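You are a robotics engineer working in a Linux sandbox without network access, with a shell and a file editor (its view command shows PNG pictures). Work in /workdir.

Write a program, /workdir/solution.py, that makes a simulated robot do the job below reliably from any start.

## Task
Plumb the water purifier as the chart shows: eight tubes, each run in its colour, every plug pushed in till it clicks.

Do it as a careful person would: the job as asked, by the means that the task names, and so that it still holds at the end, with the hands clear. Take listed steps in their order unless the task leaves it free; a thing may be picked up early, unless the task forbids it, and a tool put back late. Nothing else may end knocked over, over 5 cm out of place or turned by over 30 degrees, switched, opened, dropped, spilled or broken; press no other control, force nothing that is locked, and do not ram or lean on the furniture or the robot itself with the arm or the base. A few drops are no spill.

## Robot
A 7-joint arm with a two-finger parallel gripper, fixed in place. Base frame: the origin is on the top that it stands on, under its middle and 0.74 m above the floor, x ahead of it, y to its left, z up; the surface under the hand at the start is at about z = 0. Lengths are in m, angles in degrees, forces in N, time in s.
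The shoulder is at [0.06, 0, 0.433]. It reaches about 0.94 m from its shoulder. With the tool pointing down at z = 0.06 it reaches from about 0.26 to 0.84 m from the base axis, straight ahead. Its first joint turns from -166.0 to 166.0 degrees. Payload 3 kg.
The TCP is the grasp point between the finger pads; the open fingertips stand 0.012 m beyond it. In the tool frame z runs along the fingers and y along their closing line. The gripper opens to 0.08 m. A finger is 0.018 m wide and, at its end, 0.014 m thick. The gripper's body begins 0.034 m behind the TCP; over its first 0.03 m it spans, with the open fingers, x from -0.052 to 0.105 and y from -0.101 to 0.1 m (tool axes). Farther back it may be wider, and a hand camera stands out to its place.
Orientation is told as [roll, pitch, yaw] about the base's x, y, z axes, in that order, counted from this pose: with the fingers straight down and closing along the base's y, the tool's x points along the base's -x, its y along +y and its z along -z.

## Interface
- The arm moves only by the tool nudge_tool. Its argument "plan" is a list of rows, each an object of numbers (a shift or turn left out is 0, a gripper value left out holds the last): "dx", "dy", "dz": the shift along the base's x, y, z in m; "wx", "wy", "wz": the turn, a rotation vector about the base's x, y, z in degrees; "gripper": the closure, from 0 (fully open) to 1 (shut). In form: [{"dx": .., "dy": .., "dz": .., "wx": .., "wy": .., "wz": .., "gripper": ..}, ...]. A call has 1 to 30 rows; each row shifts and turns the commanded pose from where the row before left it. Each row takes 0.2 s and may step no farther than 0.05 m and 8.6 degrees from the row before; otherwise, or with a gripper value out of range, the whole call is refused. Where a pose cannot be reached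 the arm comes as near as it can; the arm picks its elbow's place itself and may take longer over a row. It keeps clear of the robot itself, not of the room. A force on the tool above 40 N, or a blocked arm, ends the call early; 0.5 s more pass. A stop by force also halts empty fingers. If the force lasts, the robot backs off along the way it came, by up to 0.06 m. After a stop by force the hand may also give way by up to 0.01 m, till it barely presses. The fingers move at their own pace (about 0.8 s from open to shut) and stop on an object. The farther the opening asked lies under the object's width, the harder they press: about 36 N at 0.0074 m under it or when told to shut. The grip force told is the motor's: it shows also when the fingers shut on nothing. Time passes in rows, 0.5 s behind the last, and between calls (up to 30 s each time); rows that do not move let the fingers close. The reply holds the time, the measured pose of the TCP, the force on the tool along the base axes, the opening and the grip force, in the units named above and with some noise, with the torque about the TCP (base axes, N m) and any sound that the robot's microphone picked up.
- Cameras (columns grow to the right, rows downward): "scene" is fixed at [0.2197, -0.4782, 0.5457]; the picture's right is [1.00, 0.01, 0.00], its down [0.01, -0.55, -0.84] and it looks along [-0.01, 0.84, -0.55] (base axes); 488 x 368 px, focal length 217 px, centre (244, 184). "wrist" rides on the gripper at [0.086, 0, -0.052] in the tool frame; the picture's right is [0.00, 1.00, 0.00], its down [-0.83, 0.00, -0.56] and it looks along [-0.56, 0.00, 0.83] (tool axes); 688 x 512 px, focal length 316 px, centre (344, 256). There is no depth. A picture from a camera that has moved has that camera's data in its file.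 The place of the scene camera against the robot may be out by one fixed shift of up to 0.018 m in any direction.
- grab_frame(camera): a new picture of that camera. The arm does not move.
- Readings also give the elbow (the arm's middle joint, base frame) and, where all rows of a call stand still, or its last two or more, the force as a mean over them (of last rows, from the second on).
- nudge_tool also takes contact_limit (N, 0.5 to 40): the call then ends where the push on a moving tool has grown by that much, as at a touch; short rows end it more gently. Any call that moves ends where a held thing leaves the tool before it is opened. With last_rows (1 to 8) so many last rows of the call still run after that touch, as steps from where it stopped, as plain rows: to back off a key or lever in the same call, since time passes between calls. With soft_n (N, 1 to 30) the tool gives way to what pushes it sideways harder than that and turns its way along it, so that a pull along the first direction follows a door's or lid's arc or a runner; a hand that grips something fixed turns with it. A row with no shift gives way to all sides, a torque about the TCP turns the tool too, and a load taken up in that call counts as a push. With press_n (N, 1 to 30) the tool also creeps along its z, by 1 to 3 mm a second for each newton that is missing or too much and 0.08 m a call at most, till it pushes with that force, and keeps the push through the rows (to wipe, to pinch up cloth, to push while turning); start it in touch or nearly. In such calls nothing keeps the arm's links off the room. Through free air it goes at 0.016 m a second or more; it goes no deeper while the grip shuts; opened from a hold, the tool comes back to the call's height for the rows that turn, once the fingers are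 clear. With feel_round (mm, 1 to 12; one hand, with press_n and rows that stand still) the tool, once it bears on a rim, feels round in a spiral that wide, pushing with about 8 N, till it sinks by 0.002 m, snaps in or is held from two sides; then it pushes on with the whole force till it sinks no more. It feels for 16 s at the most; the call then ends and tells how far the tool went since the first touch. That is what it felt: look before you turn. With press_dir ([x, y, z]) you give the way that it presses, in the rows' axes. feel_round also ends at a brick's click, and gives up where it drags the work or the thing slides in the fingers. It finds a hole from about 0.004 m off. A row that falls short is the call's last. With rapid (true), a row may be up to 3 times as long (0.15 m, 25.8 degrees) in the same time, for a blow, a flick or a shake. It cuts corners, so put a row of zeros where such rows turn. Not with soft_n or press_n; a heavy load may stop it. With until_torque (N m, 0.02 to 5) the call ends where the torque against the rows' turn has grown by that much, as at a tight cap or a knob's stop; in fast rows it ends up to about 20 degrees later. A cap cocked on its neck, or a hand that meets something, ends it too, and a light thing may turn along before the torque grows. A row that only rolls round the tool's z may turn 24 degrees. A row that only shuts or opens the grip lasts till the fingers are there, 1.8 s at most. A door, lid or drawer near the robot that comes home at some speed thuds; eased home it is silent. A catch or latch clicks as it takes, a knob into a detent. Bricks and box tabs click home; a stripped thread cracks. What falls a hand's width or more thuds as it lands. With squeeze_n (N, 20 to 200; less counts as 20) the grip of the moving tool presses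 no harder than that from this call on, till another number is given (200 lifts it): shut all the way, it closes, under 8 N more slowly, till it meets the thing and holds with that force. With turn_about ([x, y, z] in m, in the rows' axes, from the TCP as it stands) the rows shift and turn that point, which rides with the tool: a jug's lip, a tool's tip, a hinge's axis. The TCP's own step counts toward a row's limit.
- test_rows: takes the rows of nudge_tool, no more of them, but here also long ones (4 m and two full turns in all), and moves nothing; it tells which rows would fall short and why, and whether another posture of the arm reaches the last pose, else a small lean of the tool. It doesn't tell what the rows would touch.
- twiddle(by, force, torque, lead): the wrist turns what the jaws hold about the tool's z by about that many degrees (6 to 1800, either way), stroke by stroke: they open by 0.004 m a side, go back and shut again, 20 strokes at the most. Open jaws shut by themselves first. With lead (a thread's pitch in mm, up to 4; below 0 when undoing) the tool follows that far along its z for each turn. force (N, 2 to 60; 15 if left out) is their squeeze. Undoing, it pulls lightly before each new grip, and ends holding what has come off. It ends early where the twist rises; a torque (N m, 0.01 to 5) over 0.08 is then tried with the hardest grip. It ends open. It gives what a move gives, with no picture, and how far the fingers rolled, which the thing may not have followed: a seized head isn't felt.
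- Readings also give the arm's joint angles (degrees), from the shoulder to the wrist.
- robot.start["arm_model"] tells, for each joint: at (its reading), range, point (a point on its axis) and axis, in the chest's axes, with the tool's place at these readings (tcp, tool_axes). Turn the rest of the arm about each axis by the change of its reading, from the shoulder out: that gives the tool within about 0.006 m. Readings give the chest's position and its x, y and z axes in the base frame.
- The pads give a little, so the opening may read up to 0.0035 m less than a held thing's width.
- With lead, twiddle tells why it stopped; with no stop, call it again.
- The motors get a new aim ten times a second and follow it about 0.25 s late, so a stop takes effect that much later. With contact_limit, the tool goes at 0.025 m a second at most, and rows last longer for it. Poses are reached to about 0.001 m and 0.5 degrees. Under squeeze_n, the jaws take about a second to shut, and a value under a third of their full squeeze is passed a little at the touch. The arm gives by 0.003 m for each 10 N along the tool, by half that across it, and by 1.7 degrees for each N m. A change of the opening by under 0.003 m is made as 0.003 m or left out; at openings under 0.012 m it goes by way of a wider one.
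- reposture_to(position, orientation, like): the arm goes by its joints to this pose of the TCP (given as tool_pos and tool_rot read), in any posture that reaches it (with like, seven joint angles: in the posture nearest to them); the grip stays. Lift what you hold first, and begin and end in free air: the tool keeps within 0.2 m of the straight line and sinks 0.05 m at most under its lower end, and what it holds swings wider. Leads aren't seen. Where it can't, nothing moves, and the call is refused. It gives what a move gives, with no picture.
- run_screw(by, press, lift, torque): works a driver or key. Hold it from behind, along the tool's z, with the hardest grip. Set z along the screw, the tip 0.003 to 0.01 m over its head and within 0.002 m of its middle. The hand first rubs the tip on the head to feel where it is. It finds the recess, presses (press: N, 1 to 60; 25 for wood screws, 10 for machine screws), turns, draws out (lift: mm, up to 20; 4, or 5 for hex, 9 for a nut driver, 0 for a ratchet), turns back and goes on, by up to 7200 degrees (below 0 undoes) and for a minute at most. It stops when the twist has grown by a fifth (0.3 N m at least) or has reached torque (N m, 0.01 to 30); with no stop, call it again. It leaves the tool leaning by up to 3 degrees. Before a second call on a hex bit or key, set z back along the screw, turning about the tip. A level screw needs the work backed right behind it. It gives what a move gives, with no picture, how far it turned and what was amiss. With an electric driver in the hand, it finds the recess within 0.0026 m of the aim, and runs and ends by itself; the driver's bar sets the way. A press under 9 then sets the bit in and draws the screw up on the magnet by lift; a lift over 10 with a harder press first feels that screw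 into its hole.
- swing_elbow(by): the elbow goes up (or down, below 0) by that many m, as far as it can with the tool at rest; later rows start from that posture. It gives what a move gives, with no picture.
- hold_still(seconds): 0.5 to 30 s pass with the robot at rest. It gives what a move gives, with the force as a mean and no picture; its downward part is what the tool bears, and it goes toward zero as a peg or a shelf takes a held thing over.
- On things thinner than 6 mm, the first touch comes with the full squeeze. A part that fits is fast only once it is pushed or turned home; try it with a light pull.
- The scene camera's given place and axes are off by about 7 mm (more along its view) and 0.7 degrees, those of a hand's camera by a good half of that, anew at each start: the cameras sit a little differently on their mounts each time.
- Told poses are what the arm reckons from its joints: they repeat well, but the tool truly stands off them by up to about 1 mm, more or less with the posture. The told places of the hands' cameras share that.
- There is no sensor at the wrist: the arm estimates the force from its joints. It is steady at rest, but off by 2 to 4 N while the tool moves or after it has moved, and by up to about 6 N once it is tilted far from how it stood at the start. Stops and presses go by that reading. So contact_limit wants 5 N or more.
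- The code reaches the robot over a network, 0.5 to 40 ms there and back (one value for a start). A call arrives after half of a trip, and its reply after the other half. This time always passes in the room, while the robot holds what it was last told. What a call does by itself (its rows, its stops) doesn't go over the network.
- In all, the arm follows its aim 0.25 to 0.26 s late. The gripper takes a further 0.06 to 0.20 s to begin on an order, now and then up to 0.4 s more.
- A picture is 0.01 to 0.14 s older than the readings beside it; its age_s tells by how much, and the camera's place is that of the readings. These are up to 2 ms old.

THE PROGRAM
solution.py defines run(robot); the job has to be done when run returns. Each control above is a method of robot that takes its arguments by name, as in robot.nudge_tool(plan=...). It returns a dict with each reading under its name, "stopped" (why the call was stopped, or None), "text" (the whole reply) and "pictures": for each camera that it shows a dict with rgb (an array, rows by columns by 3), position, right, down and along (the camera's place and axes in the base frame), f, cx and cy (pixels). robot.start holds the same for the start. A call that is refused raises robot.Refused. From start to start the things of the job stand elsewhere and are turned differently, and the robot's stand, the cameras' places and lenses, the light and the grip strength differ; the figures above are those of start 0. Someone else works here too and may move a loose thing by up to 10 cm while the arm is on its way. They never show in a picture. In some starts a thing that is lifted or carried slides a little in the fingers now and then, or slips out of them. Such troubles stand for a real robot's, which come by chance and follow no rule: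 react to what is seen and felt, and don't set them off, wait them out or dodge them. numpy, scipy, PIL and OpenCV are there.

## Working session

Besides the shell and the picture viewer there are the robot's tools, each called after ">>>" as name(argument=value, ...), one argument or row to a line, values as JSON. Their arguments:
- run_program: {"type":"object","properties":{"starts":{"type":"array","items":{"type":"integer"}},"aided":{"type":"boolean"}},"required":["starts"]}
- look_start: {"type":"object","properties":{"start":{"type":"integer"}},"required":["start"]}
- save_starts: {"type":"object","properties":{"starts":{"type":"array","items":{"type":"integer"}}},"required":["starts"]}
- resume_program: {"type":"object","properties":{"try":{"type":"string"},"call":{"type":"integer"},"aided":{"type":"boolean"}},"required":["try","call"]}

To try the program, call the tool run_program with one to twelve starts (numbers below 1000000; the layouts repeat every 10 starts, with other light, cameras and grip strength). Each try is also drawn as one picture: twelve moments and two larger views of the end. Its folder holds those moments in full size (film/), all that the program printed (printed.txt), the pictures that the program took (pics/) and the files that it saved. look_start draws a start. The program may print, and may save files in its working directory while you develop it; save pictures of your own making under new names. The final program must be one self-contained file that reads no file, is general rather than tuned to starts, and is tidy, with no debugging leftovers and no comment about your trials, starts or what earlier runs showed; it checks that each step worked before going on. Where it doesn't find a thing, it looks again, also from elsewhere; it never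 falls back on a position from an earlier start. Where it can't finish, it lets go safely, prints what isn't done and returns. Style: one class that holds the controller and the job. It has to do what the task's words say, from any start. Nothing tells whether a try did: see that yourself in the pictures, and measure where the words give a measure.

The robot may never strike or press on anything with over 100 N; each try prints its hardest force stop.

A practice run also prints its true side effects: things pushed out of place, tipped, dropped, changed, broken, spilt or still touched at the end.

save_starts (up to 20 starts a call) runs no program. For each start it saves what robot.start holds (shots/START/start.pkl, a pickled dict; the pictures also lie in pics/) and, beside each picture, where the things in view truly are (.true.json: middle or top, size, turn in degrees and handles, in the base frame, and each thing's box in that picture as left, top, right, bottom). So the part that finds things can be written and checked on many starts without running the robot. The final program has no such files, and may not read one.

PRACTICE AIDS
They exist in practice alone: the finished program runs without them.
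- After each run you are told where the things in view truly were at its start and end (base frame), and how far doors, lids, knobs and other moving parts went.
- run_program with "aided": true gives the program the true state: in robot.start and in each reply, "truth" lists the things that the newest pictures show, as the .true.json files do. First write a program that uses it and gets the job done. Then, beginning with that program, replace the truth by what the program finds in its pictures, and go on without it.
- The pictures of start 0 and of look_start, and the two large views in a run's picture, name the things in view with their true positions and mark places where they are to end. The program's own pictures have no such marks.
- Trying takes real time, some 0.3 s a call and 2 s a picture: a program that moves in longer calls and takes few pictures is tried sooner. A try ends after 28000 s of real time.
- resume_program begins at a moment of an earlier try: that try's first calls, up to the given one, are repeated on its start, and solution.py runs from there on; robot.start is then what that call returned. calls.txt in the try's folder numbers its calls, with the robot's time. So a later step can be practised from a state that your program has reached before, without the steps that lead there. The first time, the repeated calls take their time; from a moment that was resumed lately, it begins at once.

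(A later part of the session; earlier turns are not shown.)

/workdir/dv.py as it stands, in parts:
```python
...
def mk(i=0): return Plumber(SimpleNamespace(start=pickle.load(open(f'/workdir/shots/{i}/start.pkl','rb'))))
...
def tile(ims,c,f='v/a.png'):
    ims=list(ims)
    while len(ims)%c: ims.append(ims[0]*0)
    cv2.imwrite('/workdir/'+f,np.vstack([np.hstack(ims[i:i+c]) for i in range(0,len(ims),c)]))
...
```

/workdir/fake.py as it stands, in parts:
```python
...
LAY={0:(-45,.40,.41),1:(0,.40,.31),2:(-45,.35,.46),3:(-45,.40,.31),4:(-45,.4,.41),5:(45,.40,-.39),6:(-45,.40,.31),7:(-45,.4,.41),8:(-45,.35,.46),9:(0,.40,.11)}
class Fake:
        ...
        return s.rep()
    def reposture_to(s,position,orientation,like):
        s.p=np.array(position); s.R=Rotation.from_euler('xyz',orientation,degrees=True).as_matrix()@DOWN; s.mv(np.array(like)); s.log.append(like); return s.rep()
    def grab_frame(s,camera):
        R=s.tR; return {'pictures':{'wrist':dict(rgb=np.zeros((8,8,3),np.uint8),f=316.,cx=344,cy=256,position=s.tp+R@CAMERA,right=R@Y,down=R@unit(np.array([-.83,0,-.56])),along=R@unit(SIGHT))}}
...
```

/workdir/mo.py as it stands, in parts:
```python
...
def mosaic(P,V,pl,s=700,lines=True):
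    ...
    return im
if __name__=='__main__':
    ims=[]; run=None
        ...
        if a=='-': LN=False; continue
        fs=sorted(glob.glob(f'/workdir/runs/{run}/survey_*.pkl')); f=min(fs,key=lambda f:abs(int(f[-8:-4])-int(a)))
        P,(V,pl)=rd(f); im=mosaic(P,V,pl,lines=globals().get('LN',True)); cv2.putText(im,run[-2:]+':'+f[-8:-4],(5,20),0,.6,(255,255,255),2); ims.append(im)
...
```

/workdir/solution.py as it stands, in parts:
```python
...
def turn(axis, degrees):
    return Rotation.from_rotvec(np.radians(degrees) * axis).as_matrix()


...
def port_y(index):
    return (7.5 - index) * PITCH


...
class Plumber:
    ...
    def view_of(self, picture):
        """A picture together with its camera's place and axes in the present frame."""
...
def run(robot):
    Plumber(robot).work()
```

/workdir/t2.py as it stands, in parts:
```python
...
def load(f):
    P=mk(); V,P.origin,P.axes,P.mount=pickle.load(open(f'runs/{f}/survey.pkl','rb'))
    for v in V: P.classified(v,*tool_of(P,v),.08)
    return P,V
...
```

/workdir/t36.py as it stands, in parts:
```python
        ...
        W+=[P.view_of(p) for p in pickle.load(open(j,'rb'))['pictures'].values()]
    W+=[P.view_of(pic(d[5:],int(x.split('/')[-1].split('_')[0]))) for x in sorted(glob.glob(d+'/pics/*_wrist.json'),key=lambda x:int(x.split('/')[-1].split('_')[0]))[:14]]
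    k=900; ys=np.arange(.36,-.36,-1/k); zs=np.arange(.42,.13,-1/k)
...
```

>>> run_program(
  starts=[130,131,132,133,134,135,136,137,138,139],
)

```text
start 130: the program ran to its end; ended at 2680 s after 1816 calls; force stops 1, the hardest at 47 N; side effects: none; picture: runs/038_start130/film.png
truly, at the start (base frame, m): red tube middle [0.541, 0.308, 0.004]; stem plug middle [0.6, 0.201, 0.008], turned -163.0 degrees; stem plug middle [0.554, 0.187, 0.008], turned -163.0 degrees; yellow tube middle [0.618, 0.4, 0.004]; stem plug middle [0.726, 0.342, 0.008], turned -129.0 degrees; stem plug middle [0.696, 0.305, 0.008], turned -129.0 degrees; yellow tube middle [0.499, 0.189, 0.004]; stem plug middle [0.581, 0.098, 0.008], turned -149.0 degrees; stem plug middle [0.54, 0.073, 0.008], turned -149.0 degrees; yellow tube middle [0.371, 0.117, 0.007]; stem plug middle [0.413, 0.004, 0.008], turned -171.0 degrees; stem plug middle [0.364, -0.007, 0.007], turned -173.0 degrees; black tube middle [0.392, 0.144, 0.005]; stem plug middle [0.486, 0.065, 0.007], turned -140.0 degrees; stem plug middle [0.457, 0.042, 0.008], turned -136.0 degrees; blue tube middle [0.688, 0.357, 0.012]
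truly, at the end (base frame, m): black tube middle [0.451, 0.057, 0.024]; stem plug middle [0.484, -0.073, 0.04], turned -135.0 degrees; blue tube middle [0.372, -0.028, 0.026]; stem plug middle [0.517, -0.039, 0.04], turned -135.0 degrees; stem plug middle [0.382, -0.175, 0.04], turned -136.0 degrees; blue tube middle [0.283, -0.111, 0.022]; stem plug middle [0.416, -0.141, 0.04], turned -135.0 degrees; stem plug middle [0.314, -0.243, 0.04], turned -135.0 degrees; blue tube middle [0.318, -0.077, 0.024]; stem plug middle [0.45, -0.107, 0.04], turned -135.0 degrees; stem plug middle [0.348, -0.209, 0.04], turned -135.0 degrees
Setback: something was under the hand.
Setback: carrying was stopped (stopped in row 2: the force on the tool changed by as much as was asked; the commanded pose now lies on the row's line, as far along as the tool got).
Setback: the port is out of reach.
Setback: carrying was stopped (stopped in row 2: the force on the tool changed by as much as was asked; the commanded pose now lies on the row's line, as far along as the tool got).
Setback: the fingers closed to 0.0 m.
Setback: a move was stopped (the force on the tool passed its limit at 47 N (the readings are from after the stop); the commanded pose is now the measured one).
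16 of 16 plugs are home.

start 131: the program ran to its end; ended at 2643 s after 1703 calls; force stops 0; side effects: none; picture: runs/038_start131/film.png
truly, at the start (base frame, m): red tube middle [0.232, 0.42, 0.004]; stem plug middle [0.33, 0.487, 0.008], turned -67.0 degrees; stem plug middle [0.344, 0.466, 0.008], turned -59.0 degrees; yellow tube middle [0.199, 0.514, 0.011]; stem plug middle [0.221, 0.629, 0.008], turned 176.0 degrees; stem plug middle [0.263, 0.614, 0.016], turned 141.0 degrees; yellow tube middle [0.183, 0.346, 0.006]; stem plug middle [0.286, 0.405, 0.008], turned 124.0 degrees; stem plug middle [0.3, 0.324, 0.01], turned 76.0 degrees; yellow tube middle [0.133, 0.214, 0.004]; stem plug middle [0.248, 0.253, 0.008], turned -82.0 degrees; stem plug middle [0.255, 0.211, 0.008], turned -82.0 degrees; black tube middle [0.195, 0.268, 0.005]; stem plug middle [0.317, 0.289, 0.008], turned -96.0 degrees; stem plug middle [0.312, 0.241, 0.008], turned -95.0 degrees; blue tube middle [0.165, 0.589, 0.006]
truly, at the end (base frame, m): red tube middle [0.276, 0.62, 0.024]; stem plug middle [0.394, 0.67, 0.04], turned -90.0 degrees; stem plug middle [0.394, 0.574, 0.04], turned -90.0 degrees; yellow tube middle [0.279, 0.455, 0.025]; stem plug middle [0.394, 0.382, 0.04], turned 90.0 degrees; stem plug middle [0.394, 0.526, 0.04], turned 90.0 degrees; yellow tube middle [0.284, 0.383, 0.025]; stem plug middle [0.394, 0.286, 0.04], turned 89.0 degrees; stem plug middle [0.394, 0.478, 0.04], turned 90.0 degrees; yellow tube middle [0.283, 0.524, 0.026]; stem plug middle [0.394, 0.622, 0.04], turned -90.0 degrees; stem plug middle [0.394, 0.43, 0.04], turned -90.0 degrees; black tube middle [0.279, 0.256, 0.026]; stem plug middle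 [0.394, 0.334, 0.04], turned -90.0 degrees; stem plug middle [0.394, 0.19, 0.04], turned -90.0 degrees; blue tube middle [0.284, 0.143, 0.026]
Setback: it slipped out of the fingers.
16 of 16 plugs are home.

start 132: the program ran to its end; ended at 2313 s after 1563 calls; force stops 0; side effects: none; picture: runs/038_start132/film.png
truly, at the start (base frame, m): red tube middle [0.59, 0.333, 0.004]; stem plug middle [0.657, 0.23, 0.008], turned -159.0 degrees; stem plug middle [0.612, 0.213, 0.008], turned -158.0 degrees; yellow tube middle [0.568, 0.471, 0.004]; stem plug middle [0.652, 0.386, 0.014], turned -145.0 degrees; stem plug middle [0.639, 0.373, 0.008], turned -135.0 degrees; yellow tube middle [0.463, 0.295, 0.006]; stem plug middle [0.571, 0.251, 0.011], turned 75.0 degrees; stem plug middle [0.557, 0.222, 0.008], turned 47.0 degrees; yellow tube middle [0.324, 0.2, 0.004]; stem plug middle [0.397, 0.102, 0.008], turned -155.0 degrees; stem plug middle [0.354, 0.081, 0.008], turned -155.0 degrees; black tube middle [0.449, 0.2, 0.004]; stem plug middle [0.526, 0.104, 0.008], turned -154.0 degrees; stem plug middle [0.483, 0.082, 0.008], turned -151.0 degrees; blue tube middle [0.663, 0.428, 0.004]
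truly, at the end (base frame, m): red tube middle [0.697, 0.367, 0.026]; yellow tube middle [0.541, 0.211, 0.023]; yellow tube middle [0.589, 0.266, 0.025]; yellow tube middle [0.663, 0.308, 0.035]; black tube middle [0.452, 0.129, 0.022]; stem plug middle [0.484, -0.003, 0.04], turned -135.0 degrees; blue tube middle [0.371, 0.041, 0.025]; stem plug middle [0.517, 0.031, 0.04], turned -135.0 degrees; stem plug middle [0.382, -0.104, 0.04], turned -136.0 degrees; blue tube middle [0.284, -0.04, 0.022]; stem plug middle [0.416, -0.071, 0.04], turned -135.0 degrees; stem plug middle [0.314, -0.172, 0.04], turned -135.0 degrees; blue tube middle [0.317, -0.006, 0.024]; stem plug middle [0.45, -0.037, 0.04], turned -135.0 degrees; stem plug middle [0.348, -0.138, 0.04], turned -135.0 degrees
Setback: the fingers closed to 0.0 m.
16 of 16 plugs are home.

start 133: the program ran to its end; ended at 1881 s after 1253 calls; force stops 1, the hardest at 40 N; side effects: none; picture: runs/038_start133/film.png
truly, at the start (base frame, m): red tube middle [0.419, 0.211, 0.004]; stem plug middle [0.527, 0.153, 0.008], turned -129.0 degrees; stem plug middle [0.497, 0.116, 0.008], turned -129.0 degrees; yellow tube middle [0.567, 0.271, 0.009]; stem plug middle [0.688, 0.269, 0.007], turned -97.0 degrees; stem plug middle [0.686, 0.254, 0.008], turned -90.0 degrees; yellow tube middle [0.409, 0.114, 0.004]; stem plug middle [0.507, 0.041, 0.008], turned -138.0 degrees; stem plug middle [0.472, 0.009, 0.008], turned -138.0 degrees; yellow tube middle [0.272, -0.01, 0.004]; stem plug middle [0.362, -0.094, 0.008], turned -144.0 degrees; stem plug middle [0.323, -0.122, 0.008], turned -144.0 degrees; black tube middle [0.339, 0.034, 0.004]; stem plug middle [0.446,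 -0.025, 0.008], turned -130.0 degrees; stem plug middle [0.415, -0.062, 0.008], turned -130.0 degrees; blue tube middle [0.557, 0.287, 0.009]
truly, at the end (base frame, m): black tube middle [0.382, -0.012, 0.025]; stem plug middle [0.413, -0.144, 0.04], turned -135.0 degrees; blue tube middle [0.3, -0.1, 0.026]; stem plug middle [0.311, -0.246, 0.04], turned 44.0 degrees; stem plug middle [0.446, -0.11, 0.04], turned 46.0 degrees; blue tube middle [0.213, -0.182, 0.022]; stem plug middle [0.345, -0.212, 0.04], turned -135.0 degrees; stem plug middle [0.243, -0.314, 0.04], turned -135.0 degrees; blue tube middle [0.246, -0.148, 0.023]; stem plug middle [0.379, -0.178, 0.04], turned -134.0 degrees; stem plug middle [0.277, -0.28, 0.04], turned -135.0 degrees
16 of 16 plugs are home.

start 134: the program ran to its end; ended at 4365 s after 3105 calls; force stops 5, the hardest at 45 N; side effects: none; picture: runs/038_start134/film.png
truly, at the start (base frame, m): red tube middle [0.52, 0.312, 0.005]; stem plug middle [0.592, 0.213, 0.008], turned -155.0 degrees; stem plug middle [0.557, 0.197, 0.014], turned -151.0 degrees; yellow tube middle [0.583, 0.402, 0.004]; stem plug middle [0.703, 0.376, 0.008], turned -113.0 degrees; stem plug middle [0.684, 0.332, 0.008], turned -113.0 degrees; yellow tube middle [0.442, 0.206, 0.006]; stem plug middle [0.511, 0.111, 0.008], turned -155.0 degrees; stem plug middle [0.501, 0.098, 0.007], turned -142.0 degrees; yellow tube middle [0.348, 0.172, 0.004]; stem plug middle [0.425, 0.078, 0.008], turned -152.0 degrees; stem plug middle [0.383, 0.055, 0.008], turned -152.0 degrees; black tube middle [0.425, 0.104, 0.005]; stem plug middle [0.526, 0.031, 0.008], turned -144.0 degrees; stem plug middle [0.487, 0.003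, 0.008], turned -144.0 degrees; blue tube middle [0.514, 0.211, 0.006]
truly, at the end (base frame, m): red tube middle [0.7, 0.313, 0.041]; stem plug middle [0.821, 0.268, 0.04], turned -135.0 degrees; yellow tube middle [0.595, 0.201, 0.024]; stem plug middle [0.618, 0.064, 0.04], turned -136.0 degrees; yellow tube middle [0.541, 0.139, 0.023]; stem plug middle [0.552, -0.005, 0.04], turned -136.0 degrees; yellow tube middle [0.677, 0.233, 0.047]; stem plug middle [0.652, 0.098, 0.04], turned -135.0 degrees; black tube middle [0.446, 0.05, 0.024]; stem plug middle [0.585, 0.028, 0.04], turned -135.0 degrees; stem plug middle [0.484, -0.073, 0.04], turned -135.0 degrees; blue tube middle [0.372, -0.029, 0.026]; stem plug middle [0.382, -0.175, 0.04], turned 44.0 degrees; stem plug middle [0.517, -0.04, 0.04], turned 47.0 degrees; blue tube middle [0.283, -0.111, 0.022]; stem plug middle [0.416, -0.141, 0.04], turned -135.0 degrees
Setback: carrying was stopped (stopped in row 2: the force on the tool changed by as much as was asked; the commanded pose now lies on the row's line, as far along as the tool got).
Setback: something was under the hand.
Setback: the port is out of reach.
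Setback: something was under the hand.
Setback: something was under the hand.
Setback: the port is out of reach.
Setback: a move was stopped (the force on the tool passed its limit at 45 N (the readings are from after the stop); the commanded pose is now the measured one).
Setback: a move was stopped (the force on the tool passed its limit at 44 N (the readings are from after the stop); the commanded pose is now the measured one).
Setback: a move was stopped (the force on the tool passed its limit at 42 N (the readings are from after the stop); the commanded pose is now the measured one).
Setback: a move was stopped (the force on the tool passed its limit at 40 N (the readings are from after the stop); the commanded pose is now the measured one).
Setback: the fingers closed to 0.0 m.
Setback: something was under the hand.
Setback: something was under the hand.
Setback: something was under the hand.
Setback: something was under the hand.
Setback: the fingers closed to 0.0 m.
Setback: carrying was stopped (stopped in row 2: the force on the tool changed by as much as was asked; the commanded pose now lies on the row's line, as far along as the tool got).
Setback: a move was stopped (the force on the tool passed its limit at 40 N (the readings are from after the stop); the commanded pose is now the measured one).
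16 of 16 plugs are home.

start 135: the program ran to its end; ended at 1970 s after 1441 calls; force stops 0; side effects: none; picture: runs/038_start135/film.png
truly, at the start (base frame, m): red tube middle [0.257, -0.044, 0.004]; stem plug middle [0.356, 0.027, 0.008], turned -66.0 degrees; stem plug middle [0.369, -0.002, 0.008], turned -57.0 degrees; yellow tube middle [0.205, 0.084, 0.004]; yellow tube middle [0.345, -0.022, 0.005]; stem plug middle [0.455, 0.033, 0.007], turned -75.0 degrees; stem plug middle [0.467, -0.014, 0.007], turned -74.0 degrees; yellow tube middle [0.445, -0.241, 0.004]; stem plug middle [0.533, -0.155, 0.008], turned -57.0 degrees; stem plug middle [0.559, -0.195, 0.008], turned -57.0 degrees; black tube middle [0.503, -0.178, 0.01]; stem plug middle [0.53, -0.06, 0.008], turned -28.0 degrees; stem plug middle [0.572, -0.083, 0.008], turned -28.0 degrees; blue tube middle [0.307, 0.004, 0.012]; stem plug middle [0.336, 0.121, 0.008], turned -25.0 degrees; stem plug middle [0.379, 0.101, 0.008], turned -26.0 degrees
truly, at the end (base frame, m): red tube middle [0.255, 0.137, 0.022]; yellow tube middle [0.372, 0.023, 0.022]; yellow tube middle [0.426, -0.025, 0.023]; yellow tube middle [0.324, 0.077, 0.023]; black tube middle [0.513, -0.116, 0.023]; stem plug middle [0.639, -0.082, 0.04], turned -45.0 degrees; blue tube middle [0.595, -0.195, 0.027]; stem plug middle [0.605, -0.048, 0.04], turned -45.0 degrees; stem plug middle [0.741, -0.184, 0.04], turned -45.0 degrees; blue tube middle [0.677, -0.282, 0.023]; stem plug middle [0.707, -0.15, 0.04], turned -45.0 degrees; stem plug middle [0.809, -0.252, 0.04], turned -45.0 degrees; blue tube middle [0.643, -0.247, 0.022]; stem plug middle [0.673, -0.116, 0.04], turned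 -45.0 degrees; stem plug middle [0.775, -0.218, 0.04], turned -45.0 degrees
Setback: something was under the hand.
Setback: something was under the hand.
16 of 16 plugs are home.

start 136: the program ran to its end; ended at 2013 s after 1318 calls; force stops 0; side effects: none; picture: runs/038_start136/film.png
truly, at the start (base frame, m): red tube middle [0.483, 0.146, 0.005]; stem plug middle [0.596, 0.091, 0.007], turned -125.0 degrees; stem plug middle [0.563, 0.061, 0.007], turned -123.0 degrees; yellow tube middle [0.623, 0.329, 0.004]; stem plug middle [0.712, 0.245, 0.008], turned -144.0 degrees; stem plug middle [0.673, 0.217, 0.008], turned -144.0 degrees; yellow tube middle [0.352, 0.036, 0.006]; stem plug middle [0.465, 0.023, 0.012], turned 93.0 degrees; stem plug middle [0.466, -0.001, 0.01], turned 63.0 degrees; yellow tube middle [0.38, -0.145, 0.083]; stem plug middle [0.326, -0.069, 0.014], turned 40.0 degrees; stem plug middle [0.306, -0.083, 0.015], turned 63.0 degrees; black tube middle [0.297, -0.033, 0.007]; stem plug middle [0.414, -0.052, 0.008], turned 87.0 degrees; stem plug middle [0.404, -0.083, 0.01], turned 58.0 degrees; blue tube middle [0.456, 0.233, 0.004]
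truly, at the end (base frame, m): red tube middle [0.633, 0.243, 0.025]; stem plug middle [0.752, 0.196, 0.04], turned -135.0 degrees; stem plug middle [0.684, 0.128, 0.04], turned -135.0 degrees; yellow tube middle [0.518, 0.123, 0.022]; stem plug middle [0.65, 0.094, 0.04], turned -135.0 degrees; yellow tube middle [0.573, 0.172, 0.026]; stem plug middle [0.718, 0.161, 0.04], turned 45.0 degrees; yellow tube middle [0.47, 0.069, 0.023]; stem plug middle [0.616, 0.06, 0.04], turned -135.0 degrees; black tube middle [0.382, -0.012, 0.022]; stem plug middle [0.413, -0.144, 0.04], turned -135.0 degrees; blue tube middle [0.301, -0.1, 0.024]; stem plug middle [0.447, -0.11, 0.04], turned -135.0 degrees; stem plug middle [0.311, -0.246, 0.04], turned -135.0 degrees; blue tube middle [0.213, -0.182, 0.022]; stem plug middle [0.243, -0.314, 0.04], turned -135.0 degrees
16 of 16 plugs are home.

start 137: the program ran to its end; ended at 2049 s after 1357 calls; force stops 0; side effects: none; picture: runs/038_start137/film.png
truly, at the start (base frame, m): red tube middle [0.494, 0.268, 0.004]; stem plug middle [0.6, 0.204, 0.008], turned -132.0 degrees; stem plug middle [0.566, 0.17, 0.008], turned -132.0 degrees; yellow tube middle [0.675, 0.353, 0.004]; stem plug middle [0.792, 0.317, 0.008], turned -118.0 degrees; stem plug middle [0.769, 0.275, 0.008], turned -118.0 degrees; yellow tube middle [0.487, 0.155, 0.004]; stem plug middle [0.59, 0.09, 0.008], turned -133.0 degrees; stem plug middle [0.558, 0.055, 0.008], turned -133.0 degrees; yellow tube middle [0.304, 0.058, 0.006]; stem plug middle [0.391, -0.023, 0.008], turned -144.0 degrees; stem plug middle [0.372, -0.044, 0.008], turned -136.0 degrees; black tube middle [0.363, 0.093, 0.007]; stem plug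 middle [0.484, 0.067, 0.007], turned -112.0 degrees; stem plug middle [0.464, 0.029, 0.007], turned -110.0 degrees; blue tube middle [0.557, 0.324, 0.004]
truly, at the end (base frame, m): red tube middle [0.705, 0.315, 0.022]; stem plug middle [0.552, -0.005, 0.04], turned -136.0 degrees; black tube middle [0.453, 0.058, 0.023]; stem plug middle [0.585, 0.028, 0.04], turned -135.0 degrees; stem plug middle [0.484, -0.073, 0.04], turned -135.0 degrees; blue tube middle [0.371, -0.03, 0.024]; stem plug middle [0.518, -0.04, 0.04], turned -135.0 degrees; stem plug middle [0.382, -0.175, 0.04], turned -135.0 degrees; blue tube middle [0.283, -0.111, 0.022]; stem plug middle [0.416, -0.141, 0.04], turned -135.0 degrees; stem plug middle [0.314, -0.243, 0.04], turned -135.0 degrees; blue tube middle [0.317, -0.077, 0.023]; stem plug middle [0.45, -0.108, 0.04], turned -135.0 degrees; stem plug middle [0.348, -0.209, 0.04], turned -135.0 degrees
16 of 16 plugs are home.

start 138: the program ran to its end; ended at 2050 s after 1369 calls; force stops 1, the hardest at 40 N; side effects: none; picture: runs/038_start138/film.png
truly, at the start (base frame, m): red tube middle [0.526, 0.355, 0.004]; stem plug middle [0.621, 0.276, 0.008], turned -140.0 degrees; stem plug middle [0.584, 0.248, 0.008], turned -141.0 degrees; yellow tube middle [0.538, 0.488, 0.004]; stem plug middle [0.65, 0.425, 0.008], turned -135.0 degrees; stem plug middle [0.569, 0.362, 0.008], turned -152.0 degrees; yellow tube middle [0.486, 0.263, 0.004]; stem plug middle [0.585, 0.191, 0.008], turned -137.0 degrees; stem plug middle [0.55, 0.158, 0.008], turned -137.0 degrees; yellow tube middle [0.347, 0.084, 0.004]; stem plug middle [0.445, 0.013, 0.008], turned -138.0 degrees; stem plug middle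 [0.413, -0.022, 0.008], turned -138.0 degrees; black tube middle [0.322, 0.174, 0.006]; stem plug middle [0.441, 0.147, 0.007], turned -115.0 degrees; stem plug middle [0.422, 0.102, 0.008], turned -115.0 degrees; blue tube middle [0.625, 0.435, 0.011]
truly, at the end (base frame, m): red tube middle [0.737, 0.394, 0.031]; yellow tube middle [0.589, 0.265, 0.022]; yellow tube middle [0.542, 0.211, 0.023]; stem plug middle [0.552, 0.066, 0.04], turned -137.0 degrees; yellow tube middle [0.643, 0.312, 0.024]; black tube middle [0.451, 0.128, 0.024]; stem plug middle [0.484, -0.002, 0.04], turned -135.0 degrees; blue tube middle [0.372, 0.042, 0.028]; stem plug middle [0.382, -0.104, 0.04], turned 44.0 degrees; stem plug middle [0.518, 0.031, 0.04], turned 45.0 degrees; blue tube middle [0.284, -0.04, 0.022]; stem plug middle [0.314, -0.172, 0.04], turned -135.0 degrees; blue tube middle [0.317, -0.006, 0.027]; stem plug middle [0.348, -0.138, 0.04], turned 45.0 degrees; stem plug middle [0.45, -0.037, 0.04], turned 45.0 degrees
16 of 16 plugs are home.

start 139: the program ran to its end; ended at 2172 s after 1414 calls; force stops 1, the hardest at 40 N; side effects: none; picture: runs/038_start139/film.png
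truly, at the start (base frame, m): red tube middle [0.227, 0.272, 0.004]; stem plug middle [0.349, 0.267, 0.008], turned -104.0 degrees; stem plug middle [0.338, 0.22, 0.008], turned -104.0 degrees; yellow tube middle [0.235, 0.516, 0.004]; yellow tube middle [0.218, 0.162, 0.004]; stem plug middle [0.339, 0.18, 0.008], turned -93.0 degrees; stem plug middle [0.337, 0.132, 0.008], turned -93.0 degrees; yellow tube middle [0.233, -0.023, 0.004]; stem plug middle [0.355, -0.019, 0.008], turned -100.0 degrees; stem plug middle [0.347, -0.066, 0.008], turned -100.0 degrees; black tube middle [0.23, 0.072, 0.004]; stem plug middle [0.352, 0.09, 0.008], turned -93.0 degrees; stem plug middle [0.349, 0.042, 0.008], turned -93.0 degrees; blue tube middle [0.229, 0.398, 0.004]; stem plug middle [0.349, 0.427, 0.008], turned -88.0 degrees; stem plug middle [0.35, 0.379, 0.008], turned -88.0 degrees
truly, at the end (base frame, m): black tube middle [0.279, 0.061, 0.023]; stem plug middle [0.394, -0.01, 0.04], turned -90.0 degrees; blue tube middle [0.283, -0.059, 0.025]; stem plug middle [0.394, 0.038, 0.04], turned -89.0 degrees; stem plug middle [0.394, -0.154, 0.04], turned -90.0 degrees; blue tube middle [0.279, -0.129, 0.024]; stem plug middle [0.394, -0.058, 0.04], turned -90.0 degrees; stem plug middle [0.394, -0.202, 0.04], turned -90.0 degrees; blue tube middle [0.285, -0.155, 0.022]; stem plug middle [0.394, -0.106, 0.04], turned -90.0 degrees; stem plug middle [0.394, -0.25, 0.04], turned -90.0 degrees
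Setback: the fingers closed to 0.0184 m.
Setback: the fingers closed to 0.0177 m.
Setback: the fingers closed to 0.018 m.
16 of 16 plugs are home.
```

```bash
cd /workdir; cp solution.py old/final_038.py; cat > fm.py <<'EOF'
# final-build inspection: fm.py RUN_start[:call] ...   mosaic of the survey that ends at or before the call (default: last)
from fake import *
import mo
def surveys(run):
    d='/workdir/runs/'+run; i=int(run.split('start')[-1])%10; P=mk(i); y,dd,c=LAY[i]; P.axes=turn(Z,y); P.origin=P.axes@[dd,c,0]
    calls=[int(l.split()[0]) for l in open(d+'/calls.txt') if 'grab_frame' in l]
    fs=sorted(glob.glob(d+'/pics/*_wrist.json'),key=lambda x:int(x.split('/')[-1].split('_')[0])); fs=fs[-len(calls):]
    out=[]; cur=[]; prev=-9
    for n,f in zip(calls,fs):
        p=json.load(open(f)); al=np.array(p['along'])@P.axes; z=p['position'][2]
        if z>.17 and al[0]<.3 and n>25:
            if len(cur)>=7 and al[0]>-.1 and abs((np.array(p['position'])-P.origin)@P.axes[:,1])>.25 and cur[-1][2]!=0 and n-prev>6 or n-prev>16: out.append(cur); cur=[]
            cur.append((n,f,1)); prev=n
    return P,[s for s in out+[cur] if len(s)>=5]
def views(P,s):
    V=[]
    for n,f,_ in s:
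        p=json.load(open(f)); p['rgb']=cv2.imread(f[:-4]+'png')[...,::-1].copy(); V.append(P.view_of(p))
    return V
if __name__=='__main__':
    ims=[]
    for a in sys.argv[1:]:
        run,*n=a.split(':'); P,S=surveys(run); s=min(S,key=lambda s:abs(s[-1][0]-int(n[0]))) if n else S[-1]
        im=mo.mosaic(P,views(P,s),[],s=800)
        for k in range(16): cv2.putText(im,str(k),(int((.7-port_y(k))*800)-6,12),0,.4,(255,255,0),1)
        im=im[:400,80:1040] if n else im[:250,190:930]; im=im.copy(); cv2.putText(im,run[-3:]+':%d'%s[-1][0],(5,im.shape[0]-8),0,.6,(255,255,255),2); ims.append(im)
    tile(ims,2 if len(ims)>2 else 1)
EOF
python3 fm.py 038_start13{0,1,2,3,4,5,6,7,8,9}
```

```text
(no output)
```

View /workdir/v/a.png

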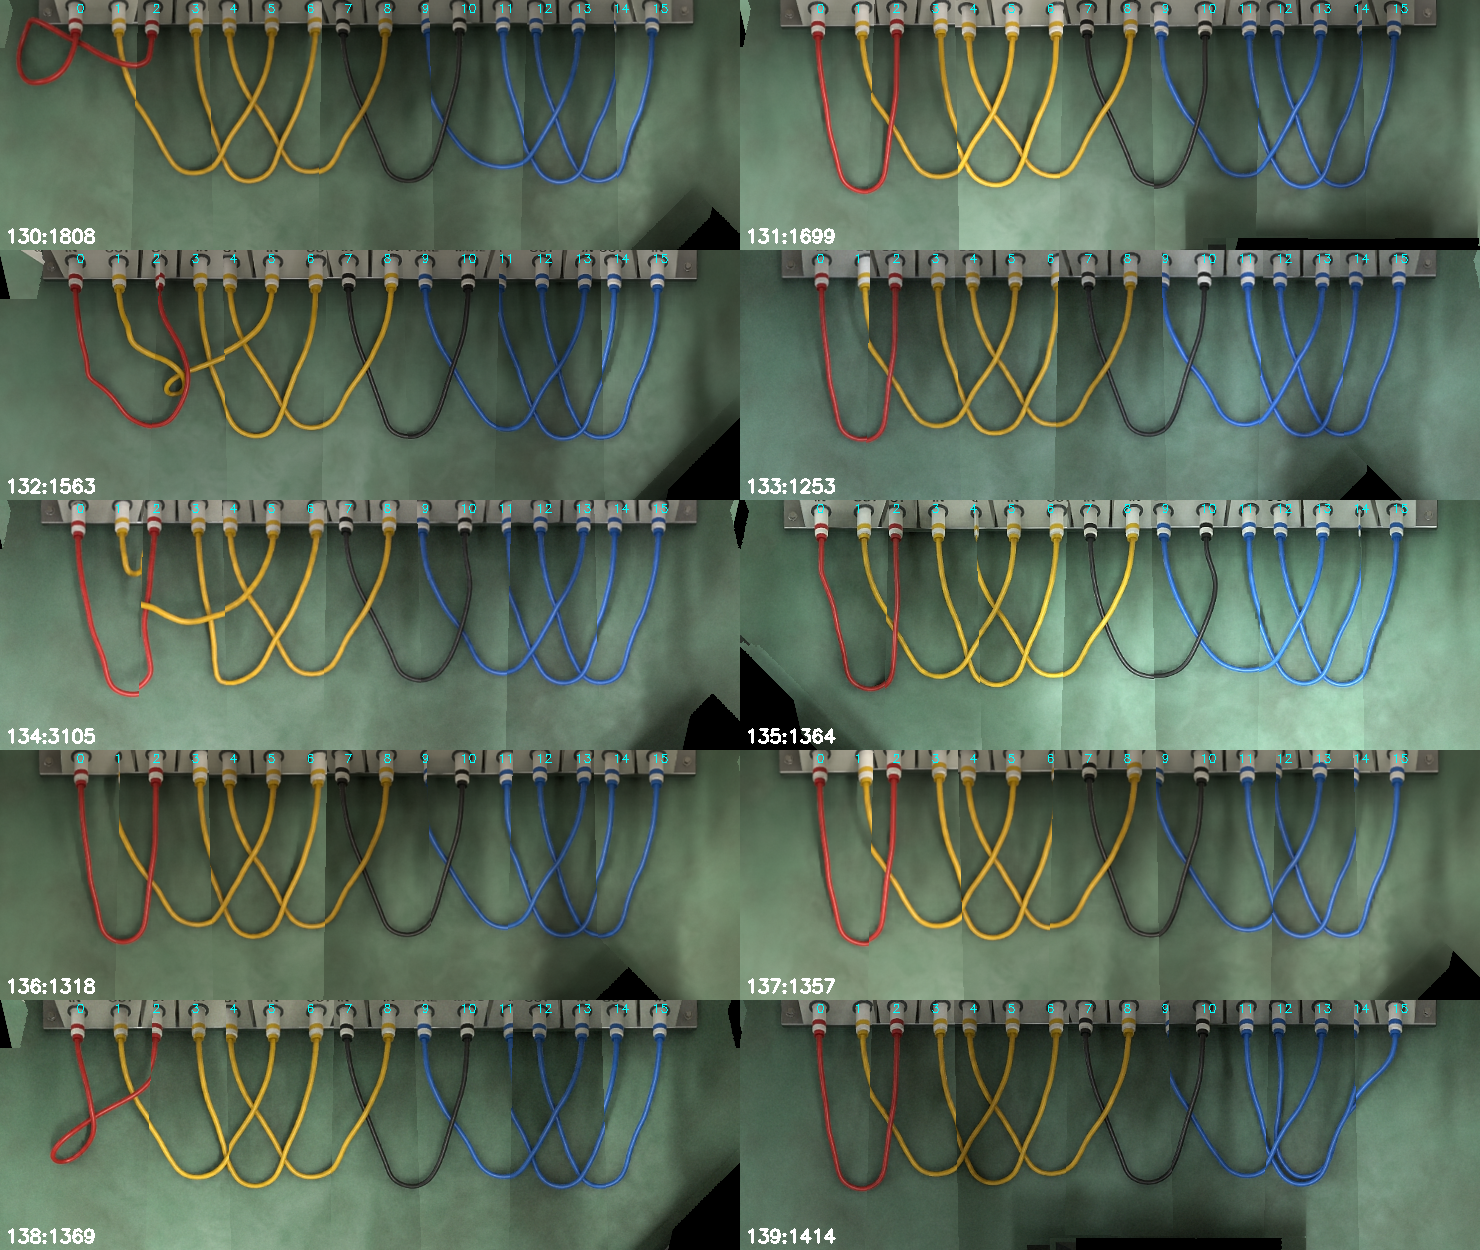

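```bash
cd /workdir && cat > t38.py <<'EOF'
from fm import *
run=sys.argv[1]; P,S=surveys(run); print([s[-1][0] for s in S])
a,b=int(sys.argv[2]),int(sys.argv[3]); ims=[]
for s in S[a:b]:
    im=mo.mosaic(P,views(P,s),[],s=600)[:,20:500].copy(); cv2.putText(im,'%d'%s[-1][0],(5,im.shape[0]-8),0,.6,(255,255,255),2); ims.append(im)
tile(ims,3)
EOF
python3 t38.py 038_start134 20 35; grep -v "grab_frame\|nudge_tool$\|reposture_to$" runs/038_start134/calls.txt | head
```

```text
[40, 87, 151, 198, 262, 309, 362, 428, 492, 547, 600, 678, 743, 804, 858, 935, 991, 1061, 1117, 1175, 1225, 1264, 1311, 1361, 1392, 1441, 1490, 1540, 1598, 1648, 1695, 1730, 1760, 1809, 1859, 1909, 1940, 1989, 2024, 2089, 2146, 2192, 2230, 2277, 2328, 2378, 2407, 2452, 2479, 2509, 2538, 2583, 2612, 2658, 2707, 2754, 2800, 2843, 2872, 2906, 2949, 2993, 3044, 3105]
```

View /workdir/v/a.png

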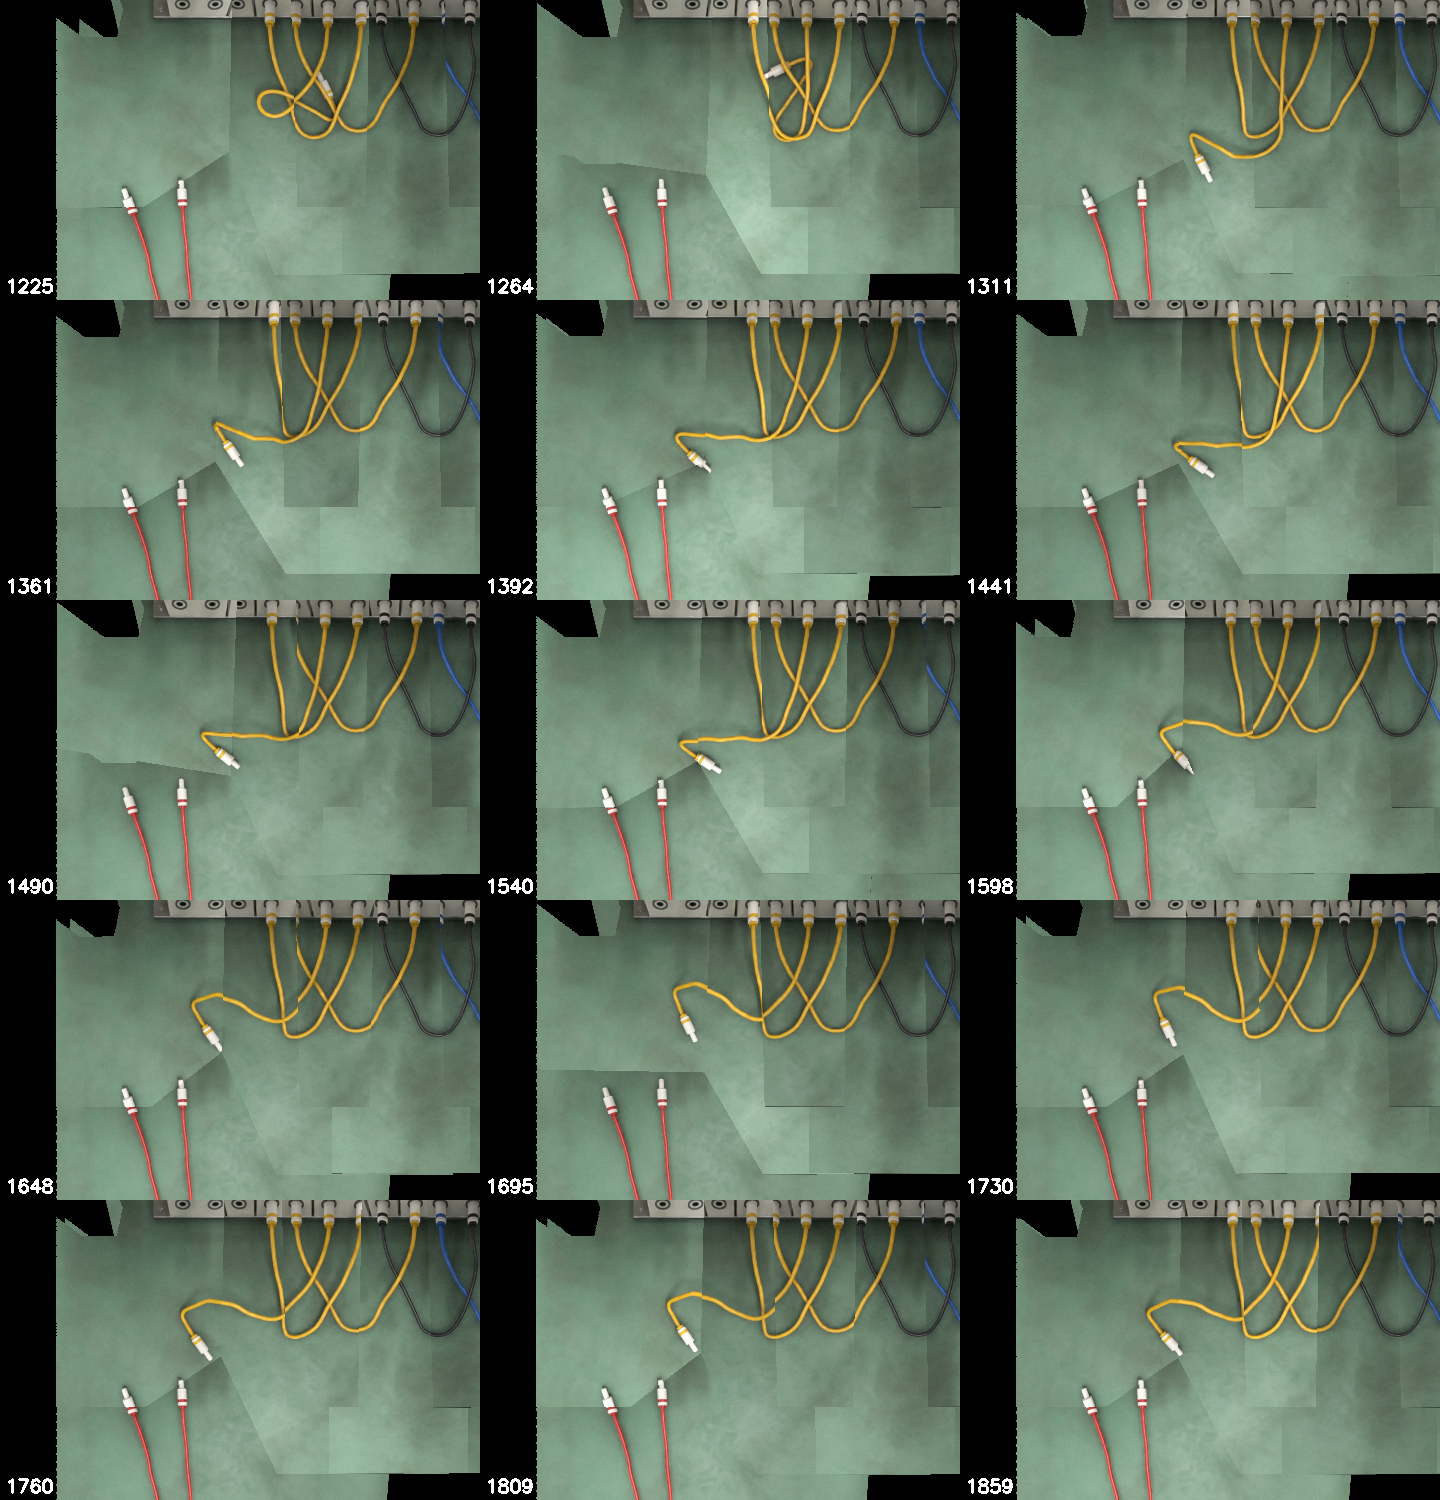

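```bash
cd /workdir && cat > t39.py <<'EOF'
from fm import *
ims=[]
for a in sys.argv[1:]:
    run,a,b=a.split(':'); P,S=surveys(run); print(run,len(S),[s[-1][0] for s in S[int(a):int(b)]])
    for s in S[int(a):int(b)]:
        im=mo.mosaic(P,views(P,s),[],s=560)[:,20:390].copy(); cv2.putText(im,run[-3:]+':%d'%s[-1][0],(5,im.shape[0]-8),0,.6,(255,255,255),2); ims.append(im)
tile(ims,4)
EOF
python3 t39.py 038_start134:17:21 038_start132:-7:-3 038_start138:-5:-1 038_start130:-13:-5
```

```text
038_start134 64 [1061, 1117, 1175, 1225]
038_start132 29 [1331, 1369, 1408, 1448]
038_start138 23 [1113, 1184, 1241, 1312]
038_start130 34 [1312, 1359, 1391, 1425, 1465, 1498, 1525, 1564]
```

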